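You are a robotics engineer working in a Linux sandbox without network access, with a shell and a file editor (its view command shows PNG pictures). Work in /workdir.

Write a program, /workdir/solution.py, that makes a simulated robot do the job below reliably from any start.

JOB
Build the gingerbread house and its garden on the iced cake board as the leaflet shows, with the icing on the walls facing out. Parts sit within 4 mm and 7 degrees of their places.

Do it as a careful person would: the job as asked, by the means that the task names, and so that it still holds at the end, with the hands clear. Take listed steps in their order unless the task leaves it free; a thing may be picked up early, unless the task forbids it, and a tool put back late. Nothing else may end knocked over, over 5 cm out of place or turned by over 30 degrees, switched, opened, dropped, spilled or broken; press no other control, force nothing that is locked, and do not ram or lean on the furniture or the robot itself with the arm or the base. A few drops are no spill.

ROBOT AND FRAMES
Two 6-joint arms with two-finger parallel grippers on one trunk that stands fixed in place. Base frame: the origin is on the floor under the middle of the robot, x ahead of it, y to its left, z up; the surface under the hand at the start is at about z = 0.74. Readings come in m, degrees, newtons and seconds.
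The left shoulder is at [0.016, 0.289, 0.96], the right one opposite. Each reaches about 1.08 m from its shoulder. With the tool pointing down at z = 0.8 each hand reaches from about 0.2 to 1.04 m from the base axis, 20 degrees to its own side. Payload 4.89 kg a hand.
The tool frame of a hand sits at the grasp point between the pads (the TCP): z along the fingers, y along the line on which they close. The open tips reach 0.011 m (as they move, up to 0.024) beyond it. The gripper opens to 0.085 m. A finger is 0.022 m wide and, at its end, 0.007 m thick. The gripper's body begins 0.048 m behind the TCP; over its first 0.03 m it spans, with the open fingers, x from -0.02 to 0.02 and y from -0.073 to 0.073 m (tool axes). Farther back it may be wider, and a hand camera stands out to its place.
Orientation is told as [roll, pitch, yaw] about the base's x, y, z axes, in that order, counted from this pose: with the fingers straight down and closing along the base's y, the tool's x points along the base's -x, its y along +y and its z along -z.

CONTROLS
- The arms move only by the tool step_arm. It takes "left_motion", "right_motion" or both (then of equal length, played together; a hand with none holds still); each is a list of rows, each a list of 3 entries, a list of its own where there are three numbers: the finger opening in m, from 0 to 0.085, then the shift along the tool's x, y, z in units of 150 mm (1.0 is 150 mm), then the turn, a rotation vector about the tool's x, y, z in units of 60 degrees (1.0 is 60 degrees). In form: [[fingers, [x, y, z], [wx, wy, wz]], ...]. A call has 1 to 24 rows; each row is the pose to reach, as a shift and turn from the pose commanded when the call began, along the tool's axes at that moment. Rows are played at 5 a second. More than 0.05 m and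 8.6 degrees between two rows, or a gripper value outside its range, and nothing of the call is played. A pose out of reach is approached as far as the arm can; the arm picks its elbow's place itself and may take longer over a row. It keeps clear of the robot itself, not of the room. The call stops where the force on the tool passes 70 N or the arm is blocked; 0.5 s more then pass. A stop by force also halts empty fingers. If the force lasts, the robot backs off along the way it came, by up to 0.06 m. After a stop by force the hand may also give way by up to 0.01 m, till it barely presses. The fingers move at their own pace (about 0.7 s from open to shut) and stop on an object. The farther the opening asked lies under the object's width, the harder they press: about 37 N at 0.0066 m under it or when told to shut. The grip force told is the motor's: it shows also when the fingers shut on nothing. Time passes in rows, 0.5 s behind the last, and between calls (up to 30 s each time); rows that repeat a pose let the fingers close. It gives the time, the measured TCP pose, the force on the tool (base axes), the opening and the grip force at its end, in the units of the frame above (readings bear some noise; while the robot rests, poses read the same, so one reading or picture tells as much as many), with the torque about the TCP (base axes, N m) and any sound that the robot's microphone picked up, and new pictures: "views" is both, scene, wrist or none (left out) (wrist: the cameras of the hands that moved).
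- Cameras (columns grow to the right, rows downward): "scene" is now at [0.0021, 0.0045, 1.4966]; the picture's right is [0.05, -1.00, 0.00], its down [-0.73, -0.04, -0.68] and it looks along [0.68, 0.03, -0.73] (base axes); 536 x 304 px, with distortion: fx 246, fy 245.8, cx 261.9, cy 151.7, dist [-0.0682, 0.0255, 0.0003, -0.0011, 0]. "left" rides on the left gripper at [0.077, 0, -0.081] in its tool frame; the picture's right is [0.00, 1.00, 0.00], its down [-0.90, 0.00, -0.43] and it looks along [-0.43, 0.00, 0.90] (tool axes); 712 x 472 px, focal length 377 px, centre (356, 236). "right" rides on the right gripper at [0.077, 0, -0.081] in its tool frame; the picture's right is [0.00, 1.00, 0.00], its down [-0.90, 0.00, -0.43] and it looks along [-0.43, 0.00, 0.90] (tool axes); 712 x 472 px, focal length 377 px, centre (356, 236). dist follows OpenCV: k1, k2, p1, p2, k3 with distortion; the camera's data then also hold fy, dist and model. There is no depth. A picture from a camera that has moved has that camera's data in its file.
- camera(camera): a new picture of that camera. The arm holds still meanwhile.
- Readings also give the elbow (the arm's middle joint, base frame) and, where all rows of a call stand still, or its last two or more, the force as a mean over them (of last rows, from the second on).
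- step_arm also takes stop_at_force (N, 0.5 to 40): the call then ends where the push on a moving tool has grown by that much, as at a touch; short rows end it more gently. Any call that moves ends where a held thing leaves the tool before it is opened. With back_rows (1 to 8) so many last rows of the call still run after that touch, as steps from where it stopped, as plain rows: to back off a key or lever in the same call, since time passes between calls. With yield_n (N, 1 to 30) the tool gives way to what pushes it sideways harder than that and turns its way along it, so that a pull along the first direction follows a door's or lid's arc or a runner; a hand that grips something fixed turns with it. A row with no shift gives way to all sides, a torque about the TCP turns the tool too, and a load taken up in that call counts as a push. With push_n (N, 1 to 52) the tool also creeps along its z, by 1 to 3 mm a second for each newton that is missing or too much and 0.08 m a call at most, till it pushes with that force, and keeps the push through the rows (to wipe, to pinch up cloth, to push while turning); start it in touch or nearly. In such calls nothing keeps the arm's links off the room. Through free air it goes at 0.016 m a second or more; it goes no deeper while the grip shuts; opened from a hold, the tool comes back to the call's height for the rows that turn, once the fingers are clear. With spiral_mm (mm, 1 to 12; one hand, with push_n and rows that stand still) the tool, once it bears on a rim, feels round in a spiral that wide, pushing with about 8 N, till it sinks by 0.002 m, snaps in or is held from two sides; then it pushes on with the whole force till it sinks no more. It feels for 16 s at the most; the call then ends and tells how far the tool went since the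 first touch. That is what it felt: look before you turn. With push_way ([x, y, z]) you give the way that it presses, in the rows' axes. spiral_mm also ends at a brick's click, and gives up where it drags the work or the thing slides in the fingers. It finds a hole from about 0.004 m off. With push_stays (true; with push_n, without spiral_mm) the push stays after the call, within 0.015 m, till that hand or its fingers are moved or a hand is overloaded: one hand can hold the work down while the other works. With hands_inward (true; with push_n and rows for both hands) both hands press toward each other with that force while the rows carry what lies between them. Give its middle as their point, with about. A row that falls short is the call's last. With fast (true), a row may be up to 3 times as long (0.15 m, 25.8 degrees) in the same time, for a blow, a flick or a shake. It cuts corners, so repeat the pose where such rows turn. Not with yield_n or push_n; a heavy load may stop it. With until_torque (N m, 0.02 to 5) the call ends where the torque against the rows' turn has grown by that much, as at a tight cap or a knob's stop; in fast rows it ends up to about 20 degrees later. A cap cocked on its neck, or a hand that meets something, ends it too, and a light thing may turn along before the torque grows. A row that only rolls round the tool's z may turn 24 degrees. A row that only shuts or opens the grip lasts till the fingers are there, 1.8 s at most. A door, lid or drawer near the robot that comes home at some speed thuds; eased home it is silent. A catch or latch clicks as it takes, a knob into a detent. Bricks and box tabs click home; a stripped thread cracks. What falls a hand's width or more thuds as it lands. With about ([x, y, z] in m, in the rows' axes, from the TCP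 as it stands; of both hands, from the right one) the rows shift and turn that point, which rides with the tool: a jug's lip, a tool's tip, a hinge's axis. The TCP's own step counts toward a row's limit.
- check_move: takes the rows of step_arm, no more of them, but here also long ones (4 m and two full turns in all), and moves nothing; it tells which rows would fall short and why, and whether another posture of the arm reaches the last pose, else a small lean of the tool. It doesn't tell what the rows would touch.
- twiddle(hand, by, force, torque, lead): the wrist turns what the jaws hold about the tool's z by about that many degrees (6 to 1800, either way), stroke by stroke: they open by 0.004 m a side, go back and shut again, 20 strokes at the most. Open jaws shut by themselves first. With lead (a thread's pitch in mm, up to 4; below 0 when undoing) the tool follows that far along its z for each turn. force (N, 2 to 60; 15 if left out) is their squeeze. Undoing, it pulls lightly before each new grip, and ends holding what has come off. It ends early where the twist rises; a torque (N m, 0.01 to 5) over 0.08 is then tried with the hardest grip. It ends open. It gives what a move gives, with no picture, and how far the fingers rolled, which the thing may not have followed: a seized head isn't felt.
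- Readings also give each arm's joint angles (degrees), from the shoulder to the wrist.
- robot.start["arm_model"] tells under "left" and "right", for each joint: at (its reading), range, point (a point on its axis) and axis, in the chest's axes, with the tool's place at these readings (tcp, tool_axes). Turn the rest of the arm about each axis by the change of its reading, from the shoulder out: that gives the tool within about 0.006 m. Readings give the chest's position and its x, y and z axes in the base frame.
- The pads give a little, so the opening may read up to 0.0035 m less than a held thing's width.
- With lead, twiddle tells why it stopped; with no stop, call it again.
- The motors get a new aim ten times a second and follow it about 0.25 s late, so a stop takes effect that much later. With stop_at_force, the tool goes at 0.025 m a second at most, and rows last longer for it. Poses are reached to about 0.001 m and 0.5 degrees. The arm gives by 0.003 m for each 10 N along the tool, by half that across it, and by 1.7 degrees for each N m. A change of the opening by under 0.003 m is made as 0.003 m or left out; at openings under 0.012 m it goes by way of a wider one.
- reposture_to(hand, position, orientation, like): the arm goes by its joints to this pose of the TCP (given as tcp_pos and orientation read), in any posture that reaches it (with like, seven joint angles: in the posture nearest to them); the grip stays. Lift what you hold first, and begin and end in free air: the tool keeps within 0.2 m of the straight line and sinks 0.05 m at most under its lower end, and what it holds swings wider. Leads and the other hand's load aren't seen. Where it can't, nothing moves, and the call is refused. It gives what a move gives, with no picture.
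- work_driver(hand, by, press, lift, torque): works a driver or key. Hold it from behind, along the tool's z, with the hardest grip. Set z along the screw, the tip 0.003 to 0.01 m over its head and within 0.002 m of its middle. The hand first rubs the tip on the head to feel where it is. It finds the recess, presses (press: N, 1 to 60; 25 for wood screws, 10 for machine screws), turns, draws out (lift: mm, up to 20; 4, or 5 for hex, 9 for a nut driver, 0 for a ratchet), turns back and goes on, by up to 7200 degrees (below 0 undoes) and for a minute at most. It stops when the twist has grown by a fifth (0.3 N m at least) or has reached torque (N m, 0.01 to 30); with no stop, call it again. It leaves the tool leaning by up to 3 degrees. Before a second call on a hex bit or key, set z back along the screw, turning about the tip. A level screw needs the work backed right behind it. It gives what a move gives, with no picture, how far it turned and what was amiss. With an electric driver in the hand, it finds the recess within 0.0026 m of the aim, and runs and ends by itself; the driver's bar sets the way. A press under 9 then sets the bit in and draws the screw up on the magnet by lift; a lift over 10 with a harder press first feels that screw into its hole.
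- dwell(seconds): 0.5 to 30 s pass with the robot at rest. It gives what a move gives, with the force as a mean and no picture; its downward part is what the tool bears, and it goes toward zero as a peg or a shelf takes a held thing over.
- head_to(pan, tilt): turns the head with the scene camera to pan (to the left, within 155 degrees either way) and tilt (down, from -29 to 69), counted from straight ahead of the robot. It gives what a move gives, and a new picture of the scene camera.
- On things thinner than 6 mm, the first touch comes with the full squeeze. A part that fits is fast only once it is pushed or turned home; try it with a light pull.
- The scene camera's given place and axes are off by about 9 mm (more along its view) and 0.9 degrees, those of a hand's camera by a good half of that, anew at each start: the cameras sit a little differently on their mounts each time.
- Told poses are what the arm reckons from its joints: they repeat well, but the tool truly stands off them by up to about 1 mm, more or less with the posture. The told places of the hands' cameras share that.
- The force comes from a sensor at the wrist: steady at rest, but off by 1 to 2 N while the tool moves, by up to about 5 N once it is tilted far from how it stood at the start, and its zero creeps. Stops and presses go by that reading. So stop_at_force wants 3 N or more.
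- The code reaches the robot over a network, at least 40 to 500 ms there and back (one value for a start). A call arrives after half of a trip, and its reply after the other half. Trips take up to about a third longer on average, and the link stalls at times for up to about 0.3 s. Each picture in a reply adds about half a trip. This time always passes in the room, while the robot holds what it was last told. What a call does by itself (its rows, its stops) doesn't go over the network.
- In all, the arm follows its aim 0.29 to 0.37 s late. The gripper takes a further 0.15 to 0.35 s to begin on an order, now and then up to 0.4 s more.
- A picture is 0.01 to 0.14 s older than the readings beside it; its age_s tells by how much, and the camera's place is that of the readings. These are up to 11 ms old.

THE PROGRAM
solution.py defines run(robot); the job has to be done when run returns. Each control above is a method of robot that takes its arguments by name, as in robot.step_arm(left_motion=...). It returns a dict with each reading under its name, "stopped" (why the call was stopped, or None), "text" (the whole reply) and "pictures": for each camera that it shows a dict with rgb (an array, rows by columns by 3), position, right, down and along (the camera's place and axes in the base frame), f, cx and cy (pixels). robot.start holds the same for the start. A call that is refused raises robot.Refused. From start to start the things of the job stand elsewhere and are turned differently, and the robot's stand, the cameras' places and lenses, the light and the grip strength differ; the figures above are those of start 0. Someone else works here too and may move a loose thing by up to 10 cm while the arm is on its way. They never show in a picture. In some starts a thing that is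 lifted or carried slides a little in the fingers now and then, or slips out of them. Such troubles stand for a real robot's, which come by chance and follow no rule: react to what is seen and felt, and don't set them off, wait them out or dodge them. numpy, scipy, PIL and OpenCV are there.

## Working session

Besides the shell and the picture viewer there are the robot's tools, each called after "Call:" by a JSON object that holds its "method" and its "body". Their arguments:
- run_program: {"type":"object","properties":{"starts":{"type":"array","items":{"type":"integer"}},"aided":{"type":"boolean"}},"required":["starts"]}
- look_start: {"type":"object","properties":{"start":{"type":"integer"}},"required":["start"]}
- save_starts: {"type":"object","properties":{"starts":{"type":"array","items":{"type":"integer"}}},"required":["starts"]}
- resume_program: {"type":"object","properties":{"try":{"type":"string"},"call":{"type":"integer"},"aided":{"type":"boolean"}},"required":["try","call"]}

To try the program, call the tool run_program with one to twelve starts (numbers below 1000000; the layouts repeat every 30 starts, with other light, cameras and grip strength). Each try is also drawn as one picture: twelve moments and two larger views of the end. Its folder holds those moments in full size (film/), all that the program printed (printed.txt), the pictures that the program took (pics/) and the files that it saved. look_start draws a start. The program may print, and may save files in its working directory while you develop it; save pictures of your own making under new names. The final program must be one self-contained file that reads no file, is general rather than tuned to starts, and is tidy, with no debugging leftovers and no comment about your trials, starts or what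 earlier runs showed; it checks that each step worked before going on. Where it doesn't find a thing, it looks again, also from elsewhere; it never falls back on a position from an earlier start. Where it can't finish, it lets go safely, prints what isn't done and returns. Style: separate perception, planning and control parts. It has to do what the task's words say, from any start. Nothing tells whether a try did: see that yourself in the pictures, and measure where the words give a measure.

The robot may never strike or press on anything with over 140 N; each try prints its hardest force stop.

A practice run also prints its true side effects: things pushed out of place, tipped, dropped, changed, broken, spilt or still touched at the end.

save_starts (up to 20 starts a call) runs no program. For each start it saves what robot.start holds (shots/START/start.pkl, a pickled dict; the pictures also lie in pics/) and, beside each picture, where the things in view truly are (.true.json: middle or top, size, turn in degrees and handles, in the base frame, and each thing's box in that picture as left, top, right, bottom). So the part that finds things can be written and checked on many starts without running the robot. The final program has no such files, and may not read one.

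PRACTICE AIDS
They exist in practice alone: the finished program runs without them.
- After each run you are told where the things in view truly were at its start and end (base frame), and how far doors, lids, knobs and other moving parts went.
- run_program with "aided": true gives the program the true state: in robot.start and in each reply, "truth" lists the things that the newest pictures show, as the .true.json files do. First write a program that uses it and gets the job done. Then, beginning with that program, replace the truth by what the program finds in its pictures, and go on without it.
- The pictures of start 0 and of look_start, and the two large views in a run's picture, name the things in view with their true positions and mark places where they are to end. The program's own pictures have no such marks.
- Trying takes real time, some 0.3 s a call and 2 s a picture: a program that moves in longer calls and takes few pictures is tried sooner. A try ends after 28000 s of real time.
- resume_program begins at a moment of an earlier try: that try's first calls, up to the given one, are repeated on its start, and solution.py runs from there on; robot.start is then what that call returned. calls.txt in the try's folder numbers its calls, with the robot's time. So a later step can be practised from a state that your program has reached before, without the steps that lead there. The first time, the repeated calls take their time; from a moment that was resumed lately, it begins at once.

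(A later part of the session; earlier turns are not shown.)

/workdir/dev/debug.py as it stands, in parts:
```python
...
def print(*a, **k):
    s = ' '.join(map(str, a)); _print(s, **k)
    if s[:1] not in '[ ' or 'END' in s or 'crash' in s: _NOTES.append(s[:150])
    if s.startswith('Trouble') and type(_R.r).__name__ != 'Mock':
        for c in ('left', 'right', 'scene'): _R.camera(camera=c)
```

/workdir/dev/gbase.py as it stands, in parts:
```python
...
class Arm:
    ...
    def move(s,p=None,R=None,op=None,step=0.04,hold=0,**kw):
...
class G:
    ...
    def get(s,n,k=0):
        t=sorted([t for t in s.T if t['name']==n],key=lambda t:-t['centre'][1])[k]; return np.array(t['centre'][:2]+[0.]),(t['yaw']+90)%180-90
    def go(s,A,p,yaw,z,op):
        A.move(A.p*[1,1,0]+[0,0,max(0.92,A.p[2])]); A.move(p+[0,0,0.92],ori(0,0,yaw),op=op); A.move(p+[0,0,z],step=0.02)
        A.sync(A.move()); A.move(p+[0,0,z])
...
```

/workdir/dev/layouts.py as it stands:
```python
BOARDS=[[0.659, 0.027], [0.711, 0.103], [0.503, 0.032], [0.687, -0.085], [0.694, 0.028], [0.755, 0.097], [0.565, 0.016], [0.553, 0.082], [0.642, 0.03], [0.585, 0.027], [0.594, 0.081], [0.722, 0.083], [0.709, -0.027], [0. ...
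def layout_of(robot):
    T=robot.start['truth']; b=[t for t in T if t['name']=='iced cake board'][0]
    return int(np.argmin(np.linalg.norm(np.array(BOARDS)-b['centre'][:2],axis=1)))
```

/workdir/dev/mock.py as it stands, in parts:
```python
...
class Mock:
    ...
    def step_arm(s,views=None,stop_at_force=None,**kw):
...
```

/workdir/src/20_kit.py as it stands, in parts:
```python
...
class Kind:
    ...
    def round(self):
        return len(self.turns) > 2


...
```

```bash
cd /workdir; head -8 runs/021_start4/printed.txt | cut -c1-300; ls runs/021_start4/film; sed -n 1,200p dev/lib.py
```

```text
SHORT [ 0.695 -0.28   0.783] [0.695, -0.2794, 0.7961] time_s: 8.9
left_tcp_pos: [0.5445, 0.1291, 1.0203]
left_orientation: [0.0, -0.1, 0.0]
left_force: [-0.1, -0.1, -0.1]
left_moment: [0.02, -0.01, 0.0]
left_opening: 0.0852
left_gripper_force: 0.1
left_joint angles: [17.3, 10.2, 0.0, 97.0, 107.3, 90.0, 17.3]
00_0s.png
01_24s.png
02_41s.png
03_63s.png
04_85s.png
05_102s.png
06_127s.png
07_149s.png
08_188s.png
09_232s.png
10_273s.png
11_320s.png
import glob,pickle,time
for f in sorted(glob.glob('/workdir/src/*.py')): exec(compile(open(f).read(),f,'exec'))
np.set_printoptions(precision=2,suppress=True,linewidth=160)
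def draw(view,bodies,scene,sc=2,crop=None,reach=3):
    im=cv2.resize(np.clip(view.rgb[:,:,::-1]*170,0,255).astype(np.uint8),None,fx=sc,fy=sc,interpolation=cv2.INTER_CUBIC)
    for b in bodies:
        o=Outline(view,b,scene); o.match(reach); e=o.errors()
        for p,f,r in zip(o.pixels(),o.found,e):
            c=(255,0,255) if not f else (255,255,0) if abs(r)<0.7 else (0,255,255) if r>0 else (255,0,0)
            cv2.circle(im,tuple(np.round(((p+.5)*sc-.5)*16).astype(int)),20,c,-1,cv2.LINE_AA,4)
    if crop is not None:
        c,w,h=crop; c=np.clip(view.project(c),[w/2,h/2],view.size-[w/2,h/2]); x,y=((c-[w/2,h/2])*sc).astype(int); im=im[y:y+int(h*sc),x:x+int(w*sc)]
    return im
def pack(ims,cols):
    H=max(i.shape[0] for i in ims);W=max(i.shape[1] for i in ims)
    ims=[cv2.copyMakeBorder(i,0,H-i.shape[0],0,W-i.shape[1],0) for i in ims]
    while len(ims)%cols: ims.append(np.zeros_like(ims[0]))
    return np.vstack([np.hstack(ims[i:i+cols]) for i in range(0,len(ims),cols)])
def six(T): return np.r_[T[:3,3]*1000,np.degrees(turn_vector(T[:3,:3]))]
import json
def told(o,h): return pose(o[h+'_tcp_pos'],Rotation.from_euler('xyz',o[h+'_orientation'],degrees=True).as_matrix()@np.diag([-1,1,-1]))
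def true_layout(n,K,BS):
    T={}
    for f in glob.glob(f'/workdir/shots/{n%30}/pics/*.true.json'):
        for t in json.load(open(f))['things']: T[(t['name'],tuple(t['centre']))]=t
    g=lambda nm:[t for t in T.values() if t['name']==nm]
    P=lambda t,z:pose([*t['centre'][:2],z])@turn(Z,t['yaw'])
    board=Body(BS,P(g('iced cake board')[0],.748)); parts=[]
    def add(nm,F): parts.append(Part(K[nm].shape,F,K[nm]))
    for nm in('side wall','door gable','window gable'):
        for t in g(nm): add(nm,P(t,.75))
    for t in g('roof panel'): add('roof panel',P(t,.75)@shift(y=6.4))
    add('ridge bar',P(g('chocolate ridge bar')[0],.75)@turn(Z,90))
    F=P(g('wafer chimney')[0],.75)
    for nm,x,y,z in (('chimney',0,0,23),('yellow gumdrop',-50,0,23),('green gumdrop',50,0,23),('red gumdrop',100,0,23),('lollipop',150,0,3),('low tree half',-35,65,0),('low tree half',50,65,0),('tall tree half',-35,115,0),('tall tree half',50,115,0),('fence',135,65,0),('fence',135,115,0)): add(nm,F@shift(x,y,z))
    return board,parts
def render(cam,bodies,sc=1):
    """z-buffer: returns colour id, body index, shade"""
    W,H=cam.size*sc; dep=np.zeros((H,W),np.float32); col=np.full((H,W),-1,np.int8); own=np.full((H,W),-1,np.int16); sh=np.ones((H,W),np.float32)
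    f=cam.focal*sc; c=(cam.centre+.5)*sc-.5; U=((np.arange(W)-c[0])/f).astype(np.float32); Vv=((np.arange(H)-c[1])/f).astype(np.float32)
    for i,b in enumerate(bodies):
        T=inverse(cam.pose)@b.pose
        for s in b.shape.solids:
            L=apply(T,s.vertices)
            if L[:,2].min()<.01: continue
            F=L[:,:2]/L[:,2:]*f+c
            if F[:,0].max()<0 or F[:,1].max()<0 or F[:,0].min()>W or F[:,1].min()>H: continue
            Nn=s.normal@T[:3,:3].T; d=np.sum(Nn*apply(T,s.anchor),1); up=s.normal@b.pose[2,:3]
            if not hasattr(s,'lps'):
                s.lps=[]
                for k in range(len(d)):
                    e=np.flatnonzero(s.face==k); cut=[j+1 for j in range(len(e)-1) if s.head[e[j]]!=s.tail[e[j+1]]]; s.lps.append(np.split(s.tail[e],cut))
            for k in np.flatnonzero(d<-1e-6):
                P=F[s.lps[k][0]]; x0,y0=np.maximum(np.floor(P.min(0)).astype(int),0); x1,y1=np.minimum(np.ceil(P.max(0)).astype(int)+1,(W,H))
                if x1<=x0 or y1<=y0: continue
                m=np.zeros((y1-y0,x1-x0),np.uint8); cv2.fillPoly(m,[np.round((F[l]-(x0,y0))*16).astype(np.int32) for l in s.lps[k]],1,8,4)
                iz=np.minimum((np.float32(Nn[k,0]/d[k])*U[x0:x1]+np.float32(Nn[k,2]/d[k]))+np.float32(Nn[k,1]/d[k])*Vv[y0:y1,None],np.float32(1/L[s.lps[k][0],2].min()))
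                w=np.s_[y0:y1,x0:x1]; m=(m>0)&(iz>dep[w]); dep[w][m]=iz[m]; col[w][m]=s.colour; own[w][m]=i; sh[w][m]=.78+.22*up[k]
    return col,own,sh
PAL={WHITE:(235,235,235),BLACK:(0,0,0),LAWN:(90,200,140),GINGER:(30,100,190),CHOCOLATE:(160,40,100),AMBER:(255,200,0),GREEN:(0,110,0),RED:(0,0,255),YELLOW:(0,255,255)}
def labels(v): return np.clip(sum(v.mask(c)[:,:,None]*np.array(p) for c,p in PAL.items())/(1e-3+sum(v.mask(c) for c in PAL))[:,:,None],0,255).astype(np.uint8)
NOM=squared(pose([.077,0,-.081],np.array([[0,1,0],[-.9026,0,-.4305],[-.4305,0,.9026]]).T))
def loadpic(f):
    d=json.load(open(f[:-3]+'json')); d['rgb']=cv2.imread(f)[:,:,::-1].copy(); return d
```

View /workdir/runs/021_start4/film.png

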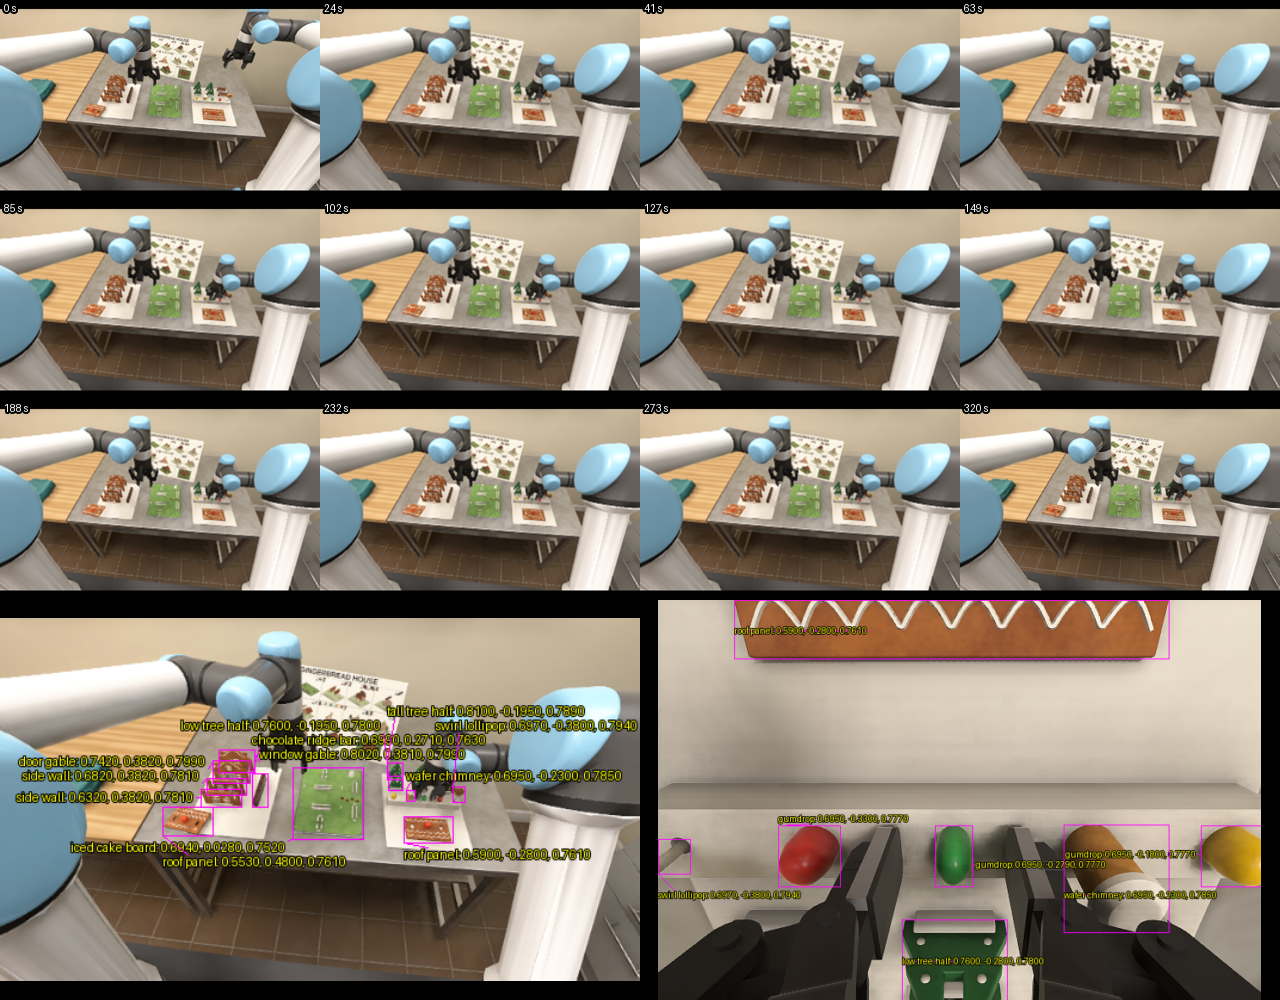

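```bash
cd /workdir; cat > dev/g9.py <<'E'

def run(robot):
    g=G(robot); n=layout_of(robot)
    p,y=g.get('gumdrop',1); g.go(g.R,p,-90,0.80,0.044); g.R.move(p+[0,0,0.783],stop_at_force=5)
    def call(h,w,rows=2): return robot.step_arm(**{h+'_motion':[[w/1000,[0,0,0],[0,0,0]]]*rows})
    def s(o,h): return f"{o[h+'_opening']*1000:.1f}/{o[h+'_gripper_force']}"+'S'*bool(o['stopped'])
    h='right'; o=call(h,0); W=o['right_opening']*1000; print(s(o,h))
    for a in (-1,0,.5,1,1.5,2,2.5,3,3.5,4,5,6,7,9):
        L=[]
        for k in range(3):
            o0=call(h,42+.3*k); o=call(h,W-a); o2=robot.dwell(seconds=1); L+=[s(o,h),o2['right_gripper_force'],round(o['time_s']-o0['time_s'],1),'|']
        print('stand',a,*L)
    for st in (0.4,1):
        call(h,42); print('contact steps',st,[(round(W-a,1),s(call(h,a),h)) for a in np.arange(W,W-9.1*st,-st).tolist()])
    call(h,42); call(h,W-6); print('back',[(round(W-a,1),s(call(h,a),h)) for a in np.arange(W-6,W+1,.7).tolist()])
    call(h,42)
E
cat dev/gbase.py dev/layouts.py dev/g9.py > solution.py; python -c "import solution"
```

```text
(no output)
```

Call:
{"method": "run_program", "body": {"starts": [4], "aided": true}}

```text
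start 4: the program ran to its end; ended at 279 s after 168 calls; force stops 0; side effects: none; picture: runs/022_start4/film.png
truly, at the start (base frame, m): iced cake board middle [0.694, 0.028, 0.752], turned 0.0 degrees; side wall middle [0.632, 0.382, 0.781], turned -90.0 degrees; side wall middle [0.682, 0.382, 0.781], turned -90.0 degrees; door gable middle [0.742, 0.382, 0.799], turned -90.0 degrees; window gable middle [0.802, 0.381, 0.799], turned -90.0 degrees; roof panel middle [0.553, 0.48, 0.761], turned 77.0 degrees; roof panel middle [0.59, -0.28, 0.761], turned -90.0 degrees; chocolate ridge bar middle [0.699, 0.271, 0.763], turned -91.0 degrees; gumdrop middle [0.695, -0.33, 0.777], turned -90.0 degrees; gumdrop middle [0.695, -0.18, 0.777], turned -90.0 degrees; gumdrop middle [0.695, -0.28, 0.777], turned -90.0 degrees; wafer chimney middle [0.695, -0.23, 0.785], turned -90.0 degrees; swirl lollipop middle [0.696, -0.38, 0.794], turned -90.0 degrees; low tree half middle [0.76, -0.195, 0.78], turned -90.0 degrees; tall tree half middle [0.81, -0.195, 0.789], turned -90.0 degrees; low tree half middle [0.76, -0.28, 0.78], turned -90.0 degrees
truly, at the end (base frame, m): iced cake board middle [0.694, 0.028, 0.752], turned 0.0 degrees; side wall middle [0.632, 0.382, 0.781], turned -90.0 degrees; side wall middle [0.682, 0.382, 0.781], turned -90.0 degrees; door gable middle [0.742, 0.382, 0.799], turned -90.0 degrees; window gable middle [0.802, 0.381, 0.799], turned -90.0 degrees; roof panel middle [0.553, 0.48, 0.761], turned 77.0 degrees; roof panel middle [0.59, -0.28, 0.761], turned -90.0 degrees; chocolate ridge bar middle [0.699, 0.271, 0.763], turned -91.0 degrees; gumdrop middle [0.695, -0.33, 0.777], turned -90.0 degrees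; gumdrop middle [0.695, -0.18, 0.777], turned -90.0 degrees; gumdrop middle [0.695, -0.28, 0.777], turned -90.0 degrees; wafer chimney middle [0.695, -0.23, 0.785], turned -90.0 degrees; swirl lollipop middle [0.696, -0.38, 0.794], turned -90.0 degrees; low tree half middle [0.76, -0.195, 0.78], turned -90.0 degrees; tall tree half middle [0.81, -0.195, 0.789], turned -90.0 degrees; low tree half middle [0.76, -0.28, 0.78], turned -90.0 degrees
30.0/43.0
stand -1 30.7/0.1 0.0 1.6 | 30.7/0.1 0.0 1.6 | 30.7/0.0 0.2 1.6 |
stand 0 30.0/0.5 0.8 1.8 | 30.0/0.2 0.0 1.6 | 30.0/0.0 0.1 1.7 |
stand 0.5 30.0/0.1 0.1 1.6 | 30.0/0.0 0.0 1.6 | 30.0/0.0 0.0 1.6 |
stand 1 30.0/3.4 3.5 1.6 | 30.0/4.2 4.1 1.6 | 30.0/3.8 4.2 1.6 |
stand 1.5 30.0/12.6 12.7 1.8 | 30.0/8.4 8.8 2.2 | 30.0/8.5 8.3 2.3 |
stand 2 30.0/13.5 13.2 2.3 | 30.0/12.5 13.2 1.7 | 30.0/13.1 12.9 2.1 |
stand 2.5 30.0/14.0 13.1 1.6 | 30.0/13.1 12.7 2.6 | 30.0/16.9 16.8 1.8 |
stand 3 30.0/17.2 17.3 2.2 | 30.0/17.1 17.4 1.6 | 30.0/17.7 17.8 1.8 |
stand 3.5 30.0/21.6 21.8 1.8 | 30.0/21.7 21.9 1.8 | 30.0/21.4 21.8 1.8 |
stand 4 30.0/25.8 25.5 1.6 | 30.0/25.2 25.4 1.6 | 30.0/25.4 25.5 2.3 |
stand 5 30.0/34.0 33.7 2.2 | 30.0/33.6 34.3 1.8 | 30.0/34.4 34.4 1.8 |
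stand 6 30.0/42.8 42.6 2.3 | 30.0/42.8 42.5 2.3 | 30.0/42.6 42.4 2.4 |
stand 7 30.0/42.4 42.6 2.4 | 30.0/42.7 42.6 2.5 | 30.0/43.1 43.3 2.5 |
stand 9 30.0/39.0 38.5 1.8 | 30.0/38.2 38.8 1.6 | 30.0/37.9 38.1 1.6 |
contact steps 0.4 [(0.0, '30.0/0.6'), (0.4, '30.0/0.8'), (0.8, '30.0/0.8'), (1.2, '30.0/8.1'), (1.6, '30.0/7.7'), (2.0, '30.0/12.2'), (2.4, '30.0/12.1'), (2.8, '30.0/16.8'), (3.2, '30.0/21.2'), (3.6, '30.0/20.6')]
contact steps 1 [(0.0, '30.0/0.3'), (1.0, '30.0/0.1'), (2.0, '30.0/12.7'), (3.0, '30.0/16.9'), (4.0, '30.0/24.9'), (5.0, '30.0/34.2'), (6.0, '30.0/42.7'), (7.0, '30.0/42.6'), (8.0, '30.0/42.3'), (9.0, '30.0/43.6')]
back [(6.0, '30.0/42.8'), (5.3, '30.0/42.2'), (4.6, '30.0/26.5'), (3.9, '30.0/25.8'), (3.2, '30.0/21.4'), (2.5, '30.0/17.2'), (1.8, '30.0/12.7'), (1.1, '30.0/4.6'), (0.4, '30.0/2.6'), (-0.3, '30.0/3.1')]
```

```bash
cd /workdir; awk 'NR>84{printf "%.1f ", $2-p} {p=$2}' runs/021_start4/calls.txt; echo; cat > dev/g9.py <<'E'

def run(robot):
    g=G(robot); n=layout_of(robot); rng=np.random.default_rng(n)
    def call(h,w,rows=2): return robot.step_arm(**{h+'_motion':[[w/1000,[0,0,0],[0,0,0]]]*rows})
    def s(o,h): return f"{o[h+'_opening']*1000:.1f}/{o[h+'_gripper_force']}"+'S'*bool(o['stopped'])+str(o.get('heard') or '')
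    def ramp(name,h,a0,a1,pre):
        for a in np.arange(a0,a1,-.1).tolist():
            L=[]
            for k in range(4):
                o0=call(h,pre+rng.uniform(0,1)); o=call(h,a); L.append(s(o,h)+f"({o['time_s']-o0['time_s']:.1f})")
                if o.get('heard'): break
            print(name,round(a,1),*L)
            if o.get('heard'): break
        call(h,pre+4)
    p,y=g.get('wafer chimney'); g.go(g.R,p,y+56 if y<0 else y-56,0.817,0.035); ramp('chim','right',19.8,18.3,29)
    t=sorted([t for t in g.T if t['name']=='roof panel'],key=lambda t:-t['centre'][1])[0]; a=np.radians(t['yaw'])
    g.go(g.L,np.array(t['centre'][:2]+[0.])+.0064*np.array([-np.sin(a),np.cos(a),0]),(t['yaw']+90)%180-90,0.782,0.036); ramp('knob','left',20.9,19.7,30)
    p,y=g.get('gumdrop',1); g.go(g.R,p,-15,0.7995,0.032); ramp('gum','right',16.1,14.9,25)
    print((' '*300+'\n')*12)
E
cat dev/gbase.py dev/layouts.py dev/g9.py > solution.py; python -c "import solution"
```

```text
1.8 1.3 1.2 1.2 1.2 1.2 1.8 1.2 1.6 1.7 1.2 1.2 1.2 1.2 1.2 1.6 1.6 1.2 1.2 1.9 1.2 1.2 1.2 1.2 1.9 1.6 1.2 1.2 1.2 1.2 1.2 1.4 1.6 1.3 1.2 1.2 1.2 1.2 1.2 1.2 1.6 1.6 1.2 1.5 1.2 1.2 1.2 1.6 1.4 1.2 1.9 1.2 1.2 1.2 1.2 1.2 1.6 1.7 1.1 1.3 1.2 1.2 1.2 1.6 1.9 1.2 1.8 1.2 1.2 1.2 1.9 1.2 1.6 1.4 1.2 1.2 1.2 1.2 1.2 1.7 1.6 1.2 1.9 1.8 1.2 1.9 1.2 1.8 1.6 1.6 1.3 1.2 1.2 1.2 1.2 1.6 1.6 1.2 1.3 1.2 1.2 1.2 1.9 1.9 1.8 1.6 1.9 1.2 1.2 1.2 1.2 1.6 1.6 1.2 1.3 1.2 1.8 1.2 1.9 1.2 1.8 1.6 1.9 1.2 1.2 1.2 1.2 1.6 
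```

Call:
{"method": "run_program", "body": {"starts": [4,0], "aided": true}}

```text
start 4: the program ran to its end; ended at 470 s after 292 calls; force stops 0; side effects: house roof broken; house gumdrop green broken; house chimney broken; picture: runs/023_start4/film.png
truly, at the start (base frame, m): iced cake board middle [0.694, 0.028, 0.752], turned 0.0 degrees; side wall middle [0.632, 0.382, 0.781], turned -90.0 degrees; side wall middle [0.682, 0.382, 0.781], turned -90.0 degrees; door gable middle [0.742, 0.382, 0.799], turned -90.0 degrees; window gable middle [0.802, 0.381, 0.799], turned -90.0 degrees; roof panel middle [0.553, 0.48, 0.761], turned 77.0 degrees; roof panel middle [0.59, -0.28, 0.761], turned -90.0 degrees; chocolate ridge bar middle [0.699, 0.271, 0.763], turned -91.0 degrees; gumdrop middle [0.695, -0.33, 0.777], turned -90.0 degrees; gumdrop middle [0.695, -0.18, 0.777], turned -90.0 degrees; gumdrop middle [0.695, -0.28, 0.777], turned -90.0 degrees; wafer chimney middle [0.695, -0.23, 0.785], turned -90.0 degrees; swirl lollipop middle [0.696, -0.38, 0.794], turned -90.0 degrees; low tree half middle [0.76, -0.195, 0.78], turned -90.0 degrees; tall tree half middle [0.81, -0.195, 0.789], turned -90.0 degrees; low tree half middle [0.76, -0.28, 0.78], turned -90.0 degrees
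truly, at the end (base frame, m): iced cake board middle [0.694, 0.028, 0.752], turned 0.0 degrees; side wall middle [0.632, 0.382, 0.781], turned -90.0 degrees; side wall middle [0.682, 0.382, 0.781], turned -90.0 degrees; door gable middle [0.742, 0.382, 0.799], turned -90.0 degrees; window gable middle [0.802, 0.381, 0.799], turned -90.0 degrees; roof panel middle [0.553, 0.481, 0.761], turned 77.0 degrees; roof panel middle [0.59, -0.28, 0.761], turned -90.0 degrees; chocolate ridge bar middle [0.699, 0.271, 0.763], turned -91.0 degrees; gumdrop middle [0.695, -0.33, 0.777], turned -90.0 degrees; gumdrop middle [0.695, -0.18, 0.777], turned -90.0 degrees; gumdrop middle [0.695, -0.28, 0.777], turned -88.0 degrees; wafer chimney middle [-8.205, 12.247, -59.977], turned -90.0 degrees; swirl lollipop middle [0.696, -0.38, 0.794], turned -90.0 degrees; low tree half middle [0.76, -0.195, 0.78], turned -90.0 degrees; tall tree half middle [0.81, -0.195, 0.789], turned -90.0 degrees; low tree half middle [0.76, -0.28, 0.78], turned -90.0 degrees

start 0: the program ran to its end; ended at 493 s after 292 calls; force stops 0; side effects: house chimney broken; picture: runs/023_start0/film.png
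truly, at the start (base frame, m): iced cake board middle [0.659, 0.027, 0.752], turned -173.0 degrees; side wall middle [0.634, 0.385, 0.781], turned -93.0 degrees; side wall middle [0.684, 0.382, 0.781], turned -93.0 degrees; door gable middle [0.743, 0.379, 0.799], turned -93.0 degrees; window gable middle [0.803, 0.376, 0.799], turned -93.0 degrees; roof panel middle [0.561, 0.389, 0.761], turned -93.0 degrees; roof panel middle [0.59, -0.28, 0.761], turned -90.0 degrees; chocolate ridge bar middle [0.652, 0.259, 0.763], turned -93.0 degrees; gumdrop middle [0.695, -0.33, 0.777], turned -90.0 degrees; gumdrop middle [0.695, -0.18, 0.777], turned -90.0 degrees; gumdrop middle [0.695, -0.28, 0.777], turned -90.0 degrees; wafer chimney middle [0.695, -0.23, 0.785], turned -90.0 degrees; swirl lollipop middle [0.696, -0.38, 0.794], turned -90.0 degrees; low tree half middle [0.76, -0.195, 0.78], turned -90.0 degrees; tall tree half middle [0.81, -0.195, 0.789], turned -90.0 degrees; low tree half middle [0.76, -0.28, 0.78], turned -90.0 degrees
truly, at the end (base frame, m): iced cake board middle [0.659, 0.027, 0.752], turned -173.0 degrees; side wall middle [0.634, 0.385, 0.781], turned -93.0 degrees; side wall middle [0.684, 0.382, 0.781], turned -93.0 degrees; door gable middle [0.743, 0.379, 0.799], turned -93.0 degrees; window gable middle [0.803, 0.376, 0.799], turned -93.0 degrees; roof panel middle [0.561, 0.388, 0.761], turned -93.0 degrees; roof panel middle [0.59, -0.28, 0.761], turned -90.0 degrees; chocolate ridge bar middle [0.652, 0.259, 0.763], turned -93.0 degrees; gumdrop middle [0.695, -0.33, 0.777], turned -90.0 degrees; gumdrop middle [0.695, -0.18, 0.777], turned -90.0 degrees; gumdrop middle [0.695, -0.28, 0.777], turned -94.0 degrees; wafer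 chimney middle [-8.205, 12.247, -59.977], turned -90.0 degrees; swirl lollipop middle [0.696, -0.38, 0.794], turned -90.0 degrees; low tree half middle [0.76, -0.195, 0.78], turned -90.0 degrees; tall tree half middle [0.81, -0.195, 0.789], turned -90.0 degrees; low tree half middle [0.76, -0.28, 0.78], turned -90.0 degrees
```

```bash
cd /workdir; cat runs/023*/printed.txt | grep -v '^ *$'
```

```text
chim 19.8 20.4/2.4(1.7) 20.4/0.3(1.5) 20.4/0.1(1.7) 20.4/2.7(1.4)
chim 19.7 20.4/0.4(1.5) 20.4/2.6(1.4) 20.4/0.7(1.6) 20.4/3.1(1.5)
chim 19.6 20.4/0.9(1.7) 20.4/3.0(1.7) 20.4/0.7(1.5) 20.4/3.1(1.7)
chim 19.5 20.4/3.6(1.7) 20.4/4.0(1.5) 20.4/3.9(1.6) 20.4/3.8(1.7)
chim 19.4 20.4/3.5(1.7) 20.4/3.4(1.7) 20.4/3.7(1.7) 20.4/3.7(1.5)
chim 19.3 20.4/3.2(1.7) 20.4/3.7(1.7) 20.4/3.9(1.7) 20.4/3.7(1.7)
chim 19.2 20.4/3.4(1.7) 20.4/3.5(1.7) 20.4/3.5(1.7) 20.4/3.8(1.7)
chim 19.1 20.4/3.7(1.7) 20.4/3.6(1.7) 20.4/3.2(1.7) 20.4/3.7(1.7)
chim 19.0 20.4/3.8(1.8) 20.4/3.5(1.5) 20.4/3.2(1.7) 20.4/3.7(1.7)
chim 18.9 20.0/0.0crash(2.6)
knob 20.9 21.6/2.3(1.9) 21.6/0.9(1.8) 21.6/2.1(1.7) 21.6/0.7(1.7)
knob 20.8 21.6/2.4(1.5) 21.6/1.6(1.7) 21.6/2.5(1.5) 21.6/0.9(1.8)
knob 20.7 21.6/2.9(1.7) 21.6/3.3(1.5) 21.6/1.5(1.6) 21.6/2.7(1.5)
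knob 20.6 21.6/4.1(1.7) 21.2/2.8(1.7) 21.2/3.6(1.7) 21.2/3.6(1.7)
knob 20.5 21.2/3.8(1.7) 21.2/3.8(1.7) 21.2/3.5(1.9) 21.2/4.0(1.6)
knob 20.4 21.2/3.9(1.7) 21.2/3.8(1.7) 21.2/3.6(1.7) 21.2/3.5(1.7)
knob 20.3 21.2/3.9(1.7) 21.2/3.5(1.7) 21.2/3.9(1.7) 21.2/3.9(1.9)
knob 20.2 21.2/3.2(1.7) 21.2/3.6(1.7) 21.2/3.8(1.7) 21.2/3.2(1.7)
knob 20.1 21.2/3.5(1.7) 21.2/3.8(1.7) 21.2/4.1(1.7) 21.2/3.3(1.7)
knob 20.0 21.2/3.6(1.7) 21.2/3.8(1.7) 21.2/3.4(1.6) 21.2/3.8(2.0)
knob 19.9 21.2/2.3S(2.6) 20.8/2.9(1.7) 20.8/3.4(1.9) 20.8/4.0(1.7)
knob 19.8 20.8/3.6(1.7) 20.8/3.2(1.7) 20.8/3.7(1.7) 20.8/3.2(1.6)
gum 16.1 16.4/1.8(1.6) 16.8/0.9(1.7) 16.4/2.7(1.7) 16.8/0.9(1.7)
gum 16.0 16.4/2.5(1.7) 16.8/0.7(1.7) 16.4/2.1(1.7) 16.8/0.8(1.7)
gum 15.9 16.4/2.7(1.7) 16.4/0.6(1.7) 16.4/2.5(1.8) 16.4/1.2(1.5)
gum 15.8 16.4/2.8(1.6) 16.4/1.3(1.7) 16.4/2.6(1.7) 16.4/1.1(1.7)
gum 15.7 16.4/2.4(1.7) 16.4/1.7(1.7) 16.4/3.1(1.7) 16.4/1.1(1.7)
gum 15.6 16.4/2.9(1.5) 16.4/0.6(1.7) 16.4/2.4(1.5) 16.4/0.6(1.7)
gum 15.5 16.4/2.0(1.7) 16.4/3.0(1.7) 16.4/3.9(1.7) 16.4/3.8(1.7)
gum 15.4 16.4/3.6(1.9) 16.4/3.2(1.7) 16.4/4.4(1.8) 16.4/3.0(1.7)
gum 15.3 16.4/3.8(1.7) 16.0/3.0(1.7) 16.0/3.5(1.9) 16.4/3.3(1.9)
gum 15.2 16.4/3.5(1.7) 16.4/3.5(1.6) 16.4/4.3(1.7) 16.0/3.5(1.5)
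gum 15.1 16.0/3.8(1.7) 16.0/3.8(1.7) 16.0/3.8(1.7) 16.0/3.8(1.7)
gum 15.0 16.0/3.6(1.7) 16.0/3.8(1.7) 16.0/3.2(1.7) 16.0/2.9(1.7)
gum 14.9 16.0/3.5(1.7) 16.0/3.4(1.7) 16.0/3.4(1.7) 16.0/3.6(1.7)
chim 19.8 20.4/2.7(1.6) 20.4/1.4(1.6) 20.4/0.1(1.6) 20.4/0.0(1.6)
chim 19.7 20.4/3.0(1.6) 20.4/0.7(1.6) 20.4/3.6(1.6) 20.4/0.5(1.6)
chim 19.6 20.4/3.5(1.6) 20.4/0.9(1.6) 20.4/3.5(1.6) 20.4/0.7(1.6)
chim 19.5 20.4/2.8(1.6) 20.4/3.9(1.4) 20.4/3.4(1.6) 20.4/4.0(1.6)
chim 19.4 20.4/4.2(1.6) 20.4/3.9(1.7) 20.4/4.2(1.6) 20.4/4.0(1.6)
chim 19.3 20.4/3.9(1.6) 20.4/4.3(1.6) 20.4/4.0(1.6) 20.4/4.5(1.6)
chim 19.2 20.4/4.5(1.6) 20.4/3.8(1.6) 20.4/4.0(1.6) 20.4/4.3(1.6)
chim 19.1 20.4/4.4(1.6) 20.4/4.4(1.5) 20.4/4.0(1.6) 20.4/4.2(1.6)
chim 19.0 20.4/4.2(1.6) 20.4/4.3(1.6) 20.4/4.1(1.4) 20.4/4.2(1.6)
chim 18.9 17.3/0.0Scrash(1.5)
knob 20.9 21.6/1.8(1.5) 21.6/3.2(1.6) 21.6/1.0(1.6) 21.6/3.0(1.6)
knob 20.8 22.1/0.7(1.6) 21.6/2.9(1.6) 22.1/1.7(1.4) 21.6/3.3(1.4)
knob 20.7 21.6/4.2(1.6) 21.6/1.7(1.6) 21.6/3.2(1.6) 21.6/3.6(1.6)
knob 20.6 21.6/3.8(1.6) 28.3/1.6S(2.2) 20.4/0.1(1.6) 20.4/0.0(1.6)
knob 20.5 20.4/0.0(1.6) 20.4/0.0(1.6) 20.4/0.1(1.6) 20.4/0.0(1.7)
knob 20.4 20.4/0.1(1.4) 20.4/0.0(1.6) 20.4/0.1(1.6) 20.4/0.2(1.4)
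knob 20.3 20.4/0.0(1.6) 20.4/0.1(1.6) 20.4/0.2(1.6) 20.4/0.1(1.4)
knob 20.2 20.4/0.2(1.6) 20.4/0.1(1.6) 20.4/0.0(1.4) 20.4/0.0(1.6)
knob 20.1 20.4/0.1(1.7) 20.4/0.0(1.6) 20.4/0.1(1.6) 20.4/0.0(1.6)
knob 20.0 20.4/0.0(1.6) 20.4/0.0(1.6) 20.4/0.1(1.6) 20.4/0.1(1.6)
knob 19.9 20.4/0.0(1.4) 20.4/0.0(1.6) 20.4/0.1(1.6) 20.4/0.0(1.6)
knob 19.8 19.9/2.1(1.6) 19.9/1.3(1.6) 20.4/0.2(1.6) 20.4/0.4(1.6)
gum 16.1 16.3/1.7(1.7) 16.8/0.8(1.6) 16.3/2.3(1.6) 16.8/1.2(1.4)
gum 16.0 16.3/2.3(1.7) 16.8/1.0(1.6) 16.3/2.3(1.6) 16.8/1.3(1.6)
gum 15.9 16.3/3.0(1.6) 16.8/1.4(1.6) 16.3/2.6(1.6) 16.8/1.1(1.6)
gum 15.8 16.3/2.4(1.6) 16.8/1.5(1.6) 16.3/3.0(1.6) 16.8/1.3(1.7)
gum 15.7 16.3/2.9(1.6) 16.8/1.0(1.6) 16.3/3.0(1.6) 16.8/1.3(1.6)
gum 15.6 16.3/2.7(1.7) 16.3/3.5(1.6) 16.8/1.1(1.6) 16.3/2.5(1.6)
gum 15.5 16.3/3.7(1.6) 16.3/4.4(1.6) 16.3/4.1(2.0) 16.3/4.0(1.6)
gum 15.4 16.3/4.4(1.6) 16.3/4.1(1.6) 16.3/4.2(1.6) 16.3/4.4(1.6)
gum 15.3 16.3/4.3(1.6) 16.3/5.0(1.6) 16.3/4.3(1.4) 16.3/4.0(1.6)
gum 15.2 16.3/4.1(2.0) 16.3/4.0(1.6) 16.3/3.9(1.6) 16.3/3.9(1.6)
gum 15.1 16.3/4.0(1.4) 16.3/4.1(1.6) 16.3/3.8(1.7) 16.3/3.8(1.8)
gum 15.0 24.5/0.0S(2.1) 15.1/0.1(1.6) 15.1/0.0(1.7) 15.1/0.1(1.7)
gum 14.9 15.1/0.0(1.6) 15.1/0.1(1.6) 15.1/0.1(1.6) 15.1/0.1(1.6)
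```

```bash
cd /workdir; cat > dev/g9.py <<'E'

def run(robot):
    g=G(robot); n=layout_of(robot); rng=np.random.default_rng(n)
    def call(l,r): return robot.step_arm(left_motion=[[l/1000,[0,0,0],[0,0,0]]]*2,right_motion=[[r/1000,[0,0,0],[0,0,0]]]*2)
    def s(o): return ' '.join(f"{o[h+'_opening']*1000:.1f}/{o[h+'_gripper_force']}" for h in('left','right'))+' '+(o['stopped'] or '')[:40]+str(o.get('heard') or '')
    p,y=g.get('gumdrop',1); g.go(g.R,p,-90,0.80,0.044); g.R.move(p+[0,0,0.783],stop_at_force=5)
    t=sorted([t for t in g.T if t['name']=='roof panel'],key=lambda t:-t['centre'][1])[0]; a=np.radians(t['yaw'])
    g.go(g.L,np.array(t['centre'][:2]+[0.])+.0064*np.array([-np.sin(a),np.cos(a),0]),(t['yaw']+90)%180-90,0.782,0.036)
    D=[]; ev=[]
    for k in range(450):
        o0=call(30+rng.uniform(0,1),40+rng.uniform(0,1)); o=call(21.2,29.3); dt=o['time_s']-o0['time_s']
        D.append((o['left_opening']*1000,o['left_gripper_force'],o['right_opening']*1000,o['right_gripper_force'],dt,o0['left_opening']*1000,o0['right_opening']*1000,o0['time_s']))
        if o['stopped'] or o0['stopped'] or max(D[-1][1],D[-1][3])>5.5 or abs(D[-1][0]-21.6)>1 or abs(D[-1][2]-30)>1: ev.append((k,s(o),round(dt,1)))
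    print('@@',D); print((' '*300+'\n')*12); a=np.array(D)
    print(np.percentile(a[:,:5],[0,10,50,90,99,100],axis=0).T.round(1).tolist(),[round(float(np.mean(c)),2) for c in np.array_split(a[:,0],8)]); print(len(ev),ev[:12])
E
cat dev/gbase.py dev/layouts.py dev/g9.py > solution.py; python -c "import solution"
```

```text
(no output)
```

Call:
{"method": "run_program", "body": {"starts": [2,4,5,100], "aided": true}}

```text
start 2: the program ran to its end; ended at 1464 s after 911 calls; force stops 0; side effects: biscuit board b is still touched; house roof is still touched; picture: runs/024_start2/film.png
truly, at the start (base frame, m): iced cake board middle [0.503, 0.032, 0.752], turned -89.0 degrees; side wall middle [0.481, 0.373, 0.781], turned -87.0 degrees; side wall middle [0.531, 0.376, 0.781], turned -87.0 degrees; door gable middle [0.591, 0.38, 0.799], turned -87.0 degrees; window gable middle [0.651, 0.383, 0.799], turned -87.0 degrees; roof panel middle [0.409, 0.369, 0.761], turned -87.0 degrees; roof panel middle [0.472, -0.349, 0.761], turned -87.0 degrees; chocolate ridge bar middle [0.586, 0.262, 0.763], turned -62.0 degrees; gumdrop middle [0.545, -0.33, 0.777], turned -90.0 degrees; gumdrop middle [0.545, -0.18, 0.777], turned -90.0 degrees; gumdrop middle [0.545, -0.28, 0.777], turned -90.0 degrees; wafer chimney middle [0.545, -0.23, 0.785], turned -90.0 degrees; swirl lollipop middle [0.546, -0.38, 0.794], turned -90.0 degrees; low tree half middle [0.61, -0.195, 0.78], turned -90.0 degrees; tall tree half middle [0.66, -0.195, 0.789], turned -90.0 degrees; low tree half middle [0.61, -0.28, 0.78], turned -90.0 degrees
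truly, at the end (base frame, m): iced cake board middle [0.503, 0.032, 0.752], turned -89.0 degrees; side wall middle [0.482, 0.373, 0.781], turned -87.0 degrees; side wall middle [0.531, 0.376, 0.781], turned -87.0 degrees; door gable middle [0.591, 0.38, 0.799], turned -87.0 degrees; window gable middle [0.651, 0.383, 0.799], turned -87.0 degrees; roof panel middle [0.409, 0.369, 0.761], turned -86.0 degrees; roof panel middle [0.471, -0.349, 0.761], turned -87.0 degrees; chocolate ridge bar middle [0.586, 0.262, 0.763], turned -62.0 degrees; gumdrop middle [0.545, -0.33, 0.777], turned -90.0 degrees; gumdrop middle [0.545, -0.18, 0.777], turned -90.0 degrees; gumdrop middle [0.545, -0.28, 0.777], turned -90.0 degrees; wafer chimney middle [0.545, -0.23, 0.785], turned -90.0 degrees; low tree half middle [0.61, -0.195, 0.78], turned -90.0 degrees; tall tree half middle [0.66, -0.195, 0.789], turned -90.0 degrees; low tree half middle [0.61, -0.28, 0.78], turned -90.0 degrees; tall tree half middle [0.66, -0.28, 0.789], turned -90.0 degrees
                                                                                                                                                            
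                                                                                                                                                                                                                                                                                                            
                                                                                                                                                                                                                                                                                                            
                                                                                                                                                                                                                                                                                                            
                                                                                                                                                                                                                                                                                                            
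                                                                                                                                                                                                                                                                                                            
                                                                                                                                                                                                                                                                                                            
                                                                                                                                                                                                                                                                                                            

[[21.6, 21.6, 21.6, 22.0, 22.0, 22.0], [0.0, 0.3, 1.0, 2.1, 2.5, 2.7], [29.9, 29.9, 29.9, 29.9, 29.9, 29.9], [2.3, 2.8, 3.2, 3.6, 3.9, 4.1], [1.4, 1.5, 1.6, 1.6, 2.0, 2.1]] [21.74, 21.73, 21.74, 21.74, 21.73, 21.74, 21.74, 21.73]
0 []

start 4: the program ran to its end; ended at 1486 s after 911 calls; force stops 0; side effects: biscuit board b is still touched; picture: runs/024_start4/film.png
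truly, at the start (base frame, m): iced cake board middle [0.694, 0.028, 0.752], turned 0.0 degrees; side wall middle [0.632, 0.382, 0.781], turned -90.0 degrees; side wall middle [0.682, 0.382, 0.781], turned -90.0 degrees; door gable middle [0.742, 0.382, 0.799], turned -90.0 degrees; window gable middle [0.802, 0.381, 0.799], turned -90.0 degrees; roof panel middle [0.553, 0.48, 0.761], turned 77.0 degrees; roof panel middle [0.59, -0.28, 0.761], turned -90.0 degrees; chocolate ridge bar middle [0.699, 0.271, 0.763], turned -91.0 degrees; gumdrop middle [0.695, -0.33, 0.777], turned -90.0 degrees; gumdrop middle [0.695, -0.18, 0.777], turned -90.0 degrees; gumdrop middle [0.695, -0.28, 0.777], turned -90.0 degrees; wafer chimney middle [0.695, -0.23, 0.785], turned -90.0 degrees; swirl lollipop middle [0.696, -0.38, 0.794], turned -90.0 degrees; low tree half middle [0.76, -0.195, 0.78], turned -90.0 degrees; tall tree half middle [0.81, -0.195, 0.789], turned -90.0 degrees; low tree half middle [0.76, -0.28, 0.78], turned -90.0 degrees
truly, at the end (base frame, m): iced cake board middle [0.694, 0.028, 0.752], turned 0.0 degrees; side wall middle [0.632, 0.382, 0.781], turned -90.0 degrees; side wall middle [0.682, 0.382, 0.781], turned -90.0 degrees; door gable middle [0.742, 0.381, 0.799], turned -90.0 degrees; window gable middle [0.802, 0.381, 0.799], turned -90.0 degrees; roof panel middle [0.556, 0.492, 0.759], turned 74.0 degrees; roof panel middle [0.594, -0.28, 0.761], turned -90.0 degrees; chocolate ridge bar middle [0.699, 0.271, 0.763], turned -91.0 degrees; gumdrop middle [0.695, -0.33, 0.777], turned -90.0 degrees; gumdrop middle [0.695, -0.18, 0.777], turned -90.0 degrees; gumdrop middle [0.695, -0.28, 0.777], turned -90.0 degrees; wafer chimney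 middle [0.695, -0.23, 0.785], turned -90.0 degrees; swirl lollipop middle [0.695, -0.38, 0.794], turned -90.0 degrees; low tree half middle [0.759, -0.195, 0.78], turned -90.0 degrees; tall tree half middle [0.809, -0.195, 0.789], turned -90.0 degrees; low tree half middle [0.759, -0.28, 0.78], turned -90.0 degrees
                                                                                                                                                            
                                                                                                                                                                                                                                                                                                            
                                                                                                                                                                                                                                                                                                            
                                                                                                                                                                                                                                                                                                            
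                                                                                                                                                                                                                                                                                                            
                                                                                                                                                                                                                                                                                                            
                                                                                                                                                                                                                                                                                                            
                                                                                                                                                                                                                                                                                                            

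[[21.6, 21.6, 22.1, 22.1, 22.1, 22.1], [0.0, 0.4, 1.1, 2.5, 2.9, 3.3], [30.0, 30.0, 30.0, 30.0, 30.0, 30.0], [3.1, 3.7, 4.1, 4.5, 4.7, 5.1], [1.4, 1.6, 1.6, 1.7, 2.0, 2.1]] [21.92, 21.93, 21.93, 21.93, 21.94, 21.93, 21.93, 21.86]
0 []

start 5: the program ran to its end; ended at 1457 s after 911 calls; force stops 0; side effects: biscuit board b is still touched; house roof is still touched; picture: runs/024_start5/film.png
truly, at the start (base frame, m): iced cake board middle [0.755, 0.097, 0.752], turned -99.0 degrees; side wall middle [0.672, 0.453, 0.781], turned -85.0 degrees; side wall middle [0.722, 0.457, 0.781], turned -85.0 degrees; door gable middle [0.782, 0.463, 0.799], turned -85.0 degrees; window gable middle [0.841, 0.468, 0.799], turned -85.0 degrees; roof panel middle [0.599, 0.447, 0.761], turned -85.0 degrees; roof panel middle [0.641, -0.199, 0.761], turned -69.0 degrees; chocolate ridge bar middle [0.799, 0.34, 0.763], turned -76.0 degrees; gumdrop middle [0.745, -0.13, 0.777], turned -90.0 degrees; gumdrop middle [0.745, -0.23, 0.777], turned -90.0 degrees; wafer chimney middle [0.745, -0.18, 0.785], turned -90.0 degrees; swirl lollipop middle [0.746, -0.33, 0.794], turned -90.0 degrees; low tree half middle [0.81, -0.145, 0.78], turned -90.0 degrees; tall tree half middle [0.86, -0.145, 0.789], turned -90.0 degrees; low tree half middle [0.81, -0.23, 0.78], turned -90.0 degrees; tall tree half middle [0.86, -0.23, 0.789], turned -90.0 degrees
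truly, at the end (base frame, m): iced cake board middle [0.755, 0.097, 0.752], turned -99.0 degrees; side wall middle [0.672, 0.453, 0.781], turned -85.0 degrees; side wall middle [0.722, 0.457, 0.781], turned -85.0 degrees; door gable middle [0.782, 0.463, 0.799], turned -85.0 degrees; window gable middle [0.841, 0.468, 0.799], turned -85.0 degrees; roof panel middle [0.6, 0.447, 0.761], turned -85.0 degrees; roof panel middle [0.641, -0.199, 0.761], turned -69.0 degrees; chocolate ridge bar middle [0.799, 0.34, 0.763], turned -76.0 degrees; gumdrop middle [0.745, -0.28, 0.777], turned -90.0 degrees; gumdrop middle [0.745, -0.13, 0.777], turned -90.0 degrees; gumdrop middle [0.745, -0.23, 0.777], turned -90.0 degrees; wafer chimney middle [0.745, -0.18, 0.785], turned -90.0 degrees; swirl lollipop middle [0.745, -0.33, 0.794], turned -90.0 degrees; low tree half middle [0.81, -0.145, 0.78], turned -90.0 degrees; tall tree half middle [0.86, -0.145, 0.789], turned -90.0 degrees; low tree half middle [0.81, -0.23, 0.78], turned -90.0 degrees
                                                                                                                                                            
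                                                                                                                                                                                                                                                                                                            
                                                                                                                                                                                                                                                                                                            
                                                                                                                                                                                                                                                                                                            
                                                                                                                                                                                                                                                                                                            
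                                                                                                                                                                                                                                                                                                            
                                                                                                                                                                                                                                                                                                            
                                                                                                                                                                                                                                                                                                            

[[21.6, 21.6, 21.6, 22.1, 22.1, 22.1], [0.0, 0.4, 1.0, 2.0, 2.4, 2.6], [30.0, 30.0, 30.0, 30.0, 30.0, 30.0], [1.8, 2.8, 3.2, 3.6, 3.9, 4.0], [1.4, 1.5, 1.6, 1.6, 2.0, 2.2]] [21.77, 21.77, 21.77, 21.76, 21.77, 21.77, 21.76, 21.77]
0 []

start 100: the program ran to its end; ended at 1470 s after 911 calls; force stops 0; side effects: biscuit board b is still touched; house roof is still touched; picture: runs/024_start100/film.png
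truly, at the start (base frame, m): iced cake board middle [0.594, 0.081, 0.752], turned -84.0 degrees; side wall middle [0.54, 0.425, 0.781], turned -90.0 degrees; side wall middle [0.59, 0.425, 0.781], turned -90.0 degrees; door gable middle [0.65, 0.425, 0.799], turned -90.0 degrees; window gable middle [0.71, 0.425, 0.799], turned -90.0 degrees; roof panel middle [0.455, 0.455, 0.761], turned 95.0 degrees; roof panel middle [0.49, -0.23, 0.761], turned -90.0 degrees; chocolate ridge bar middle [0.565, 0.3, 0.763], turned -90.0 degrees; gumdrop middle [0.595, -0.28, 0.777], turned -90.0 degrees; gumdrop middle [0.595, -0.13, 0.777], turned -90.0 degrees; gumdrop middle [0.595, -0.23, 0.777], turned -90.0 degrees; wafer chimney middle [0.595, -0.18, 0.785], turned -90.0 degrees; swirl lollipop middle [0.596, -0.33, 0.794], turned -90.0 degrees; low tree half middle [0.66, -0.145, 0.78], turned -90.0 degrees; tall tree half middle [0.71, -0.145, 0.789], turned -90.0 degrees; low tree half middle [0.66, -0.23, 0.78], turned -90.0 degrees
truly, at the end (base frame, m): iced cake board middle [0.594, 0.081, 0.752], turned -84.0 degrees; side wall middle [0.54, 0.425, 0.781], turned -90.0 degrees; side wall middle [0.59, 0.425, 0.781], turned -90.0 degrees; door gable middle [0.65, 0.425, 0.799], turned -90.0 degrees; window gable middle [0.71, 0.425, 0.799], turned -90.0 degrees; roof panel middle [0.455, 0.455, 0.761], turned 96.0 degrees; roof panel middle [0.49, -0.23, 0.761], turned -90.0 degrees; chocolate ridge bar middle [0.565, 0.3, 0.763], turned -90.0 degrees; gumdrop middle [0.595, -0.28, 0.777], turned -90.0 degrees; gumdrop middle [0.595, -0.13, 0.777], turned -90.0 degrees; gumdrop middle [0.595, -0.23, 0.777], turned -90.0 degrees; wafer chimney middle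 [0.595, -0.18, 0.785], turned -90.0 degrees; swirl lollipop middle [0.596, -0.33, 0.794], turned -90.0 degrees; low tree half middle [0.66, -0.145, 0.78], turned -90.0 degrees; tall tree half middle [0.71, -0.145, 0.789], turned -90.0 degrees; low tree half middle [0.66, -0.23, 0.78], turned -90.0 degrees
                                                                                                                                                                    
                                                                                                                                                                                                                                                                                                            
                                                                                                                                                                                                                                                                                                            
                                                                                                                                                                                                                                                                                                            
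                                                                                                                                                                                                                                                                                                            
                                                                                                                                                                                                                                                                                                            
                                                                                                                                                                                                                                                                                                            
                                                                                                                                                                                                                                                                                                            

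[[21.7, 21.7, 21.7, 22.0, 22.0, 22.0], [0.0, 0.4, 1.0, 2.1, 2.5, 2.8], [30.1, 30.1, 30.1, 30.1, 30.1, 30.1], [2.3, 2.9, 3.3, 3.7, 4.0, 4.1], [1.4, 1.6, 1.6, 1.7, 2.0, 2.0]] [21.8, 21.8, 21.8, 21.8, 21.8, 21.8, 21.8, 21.8]
0 []
```

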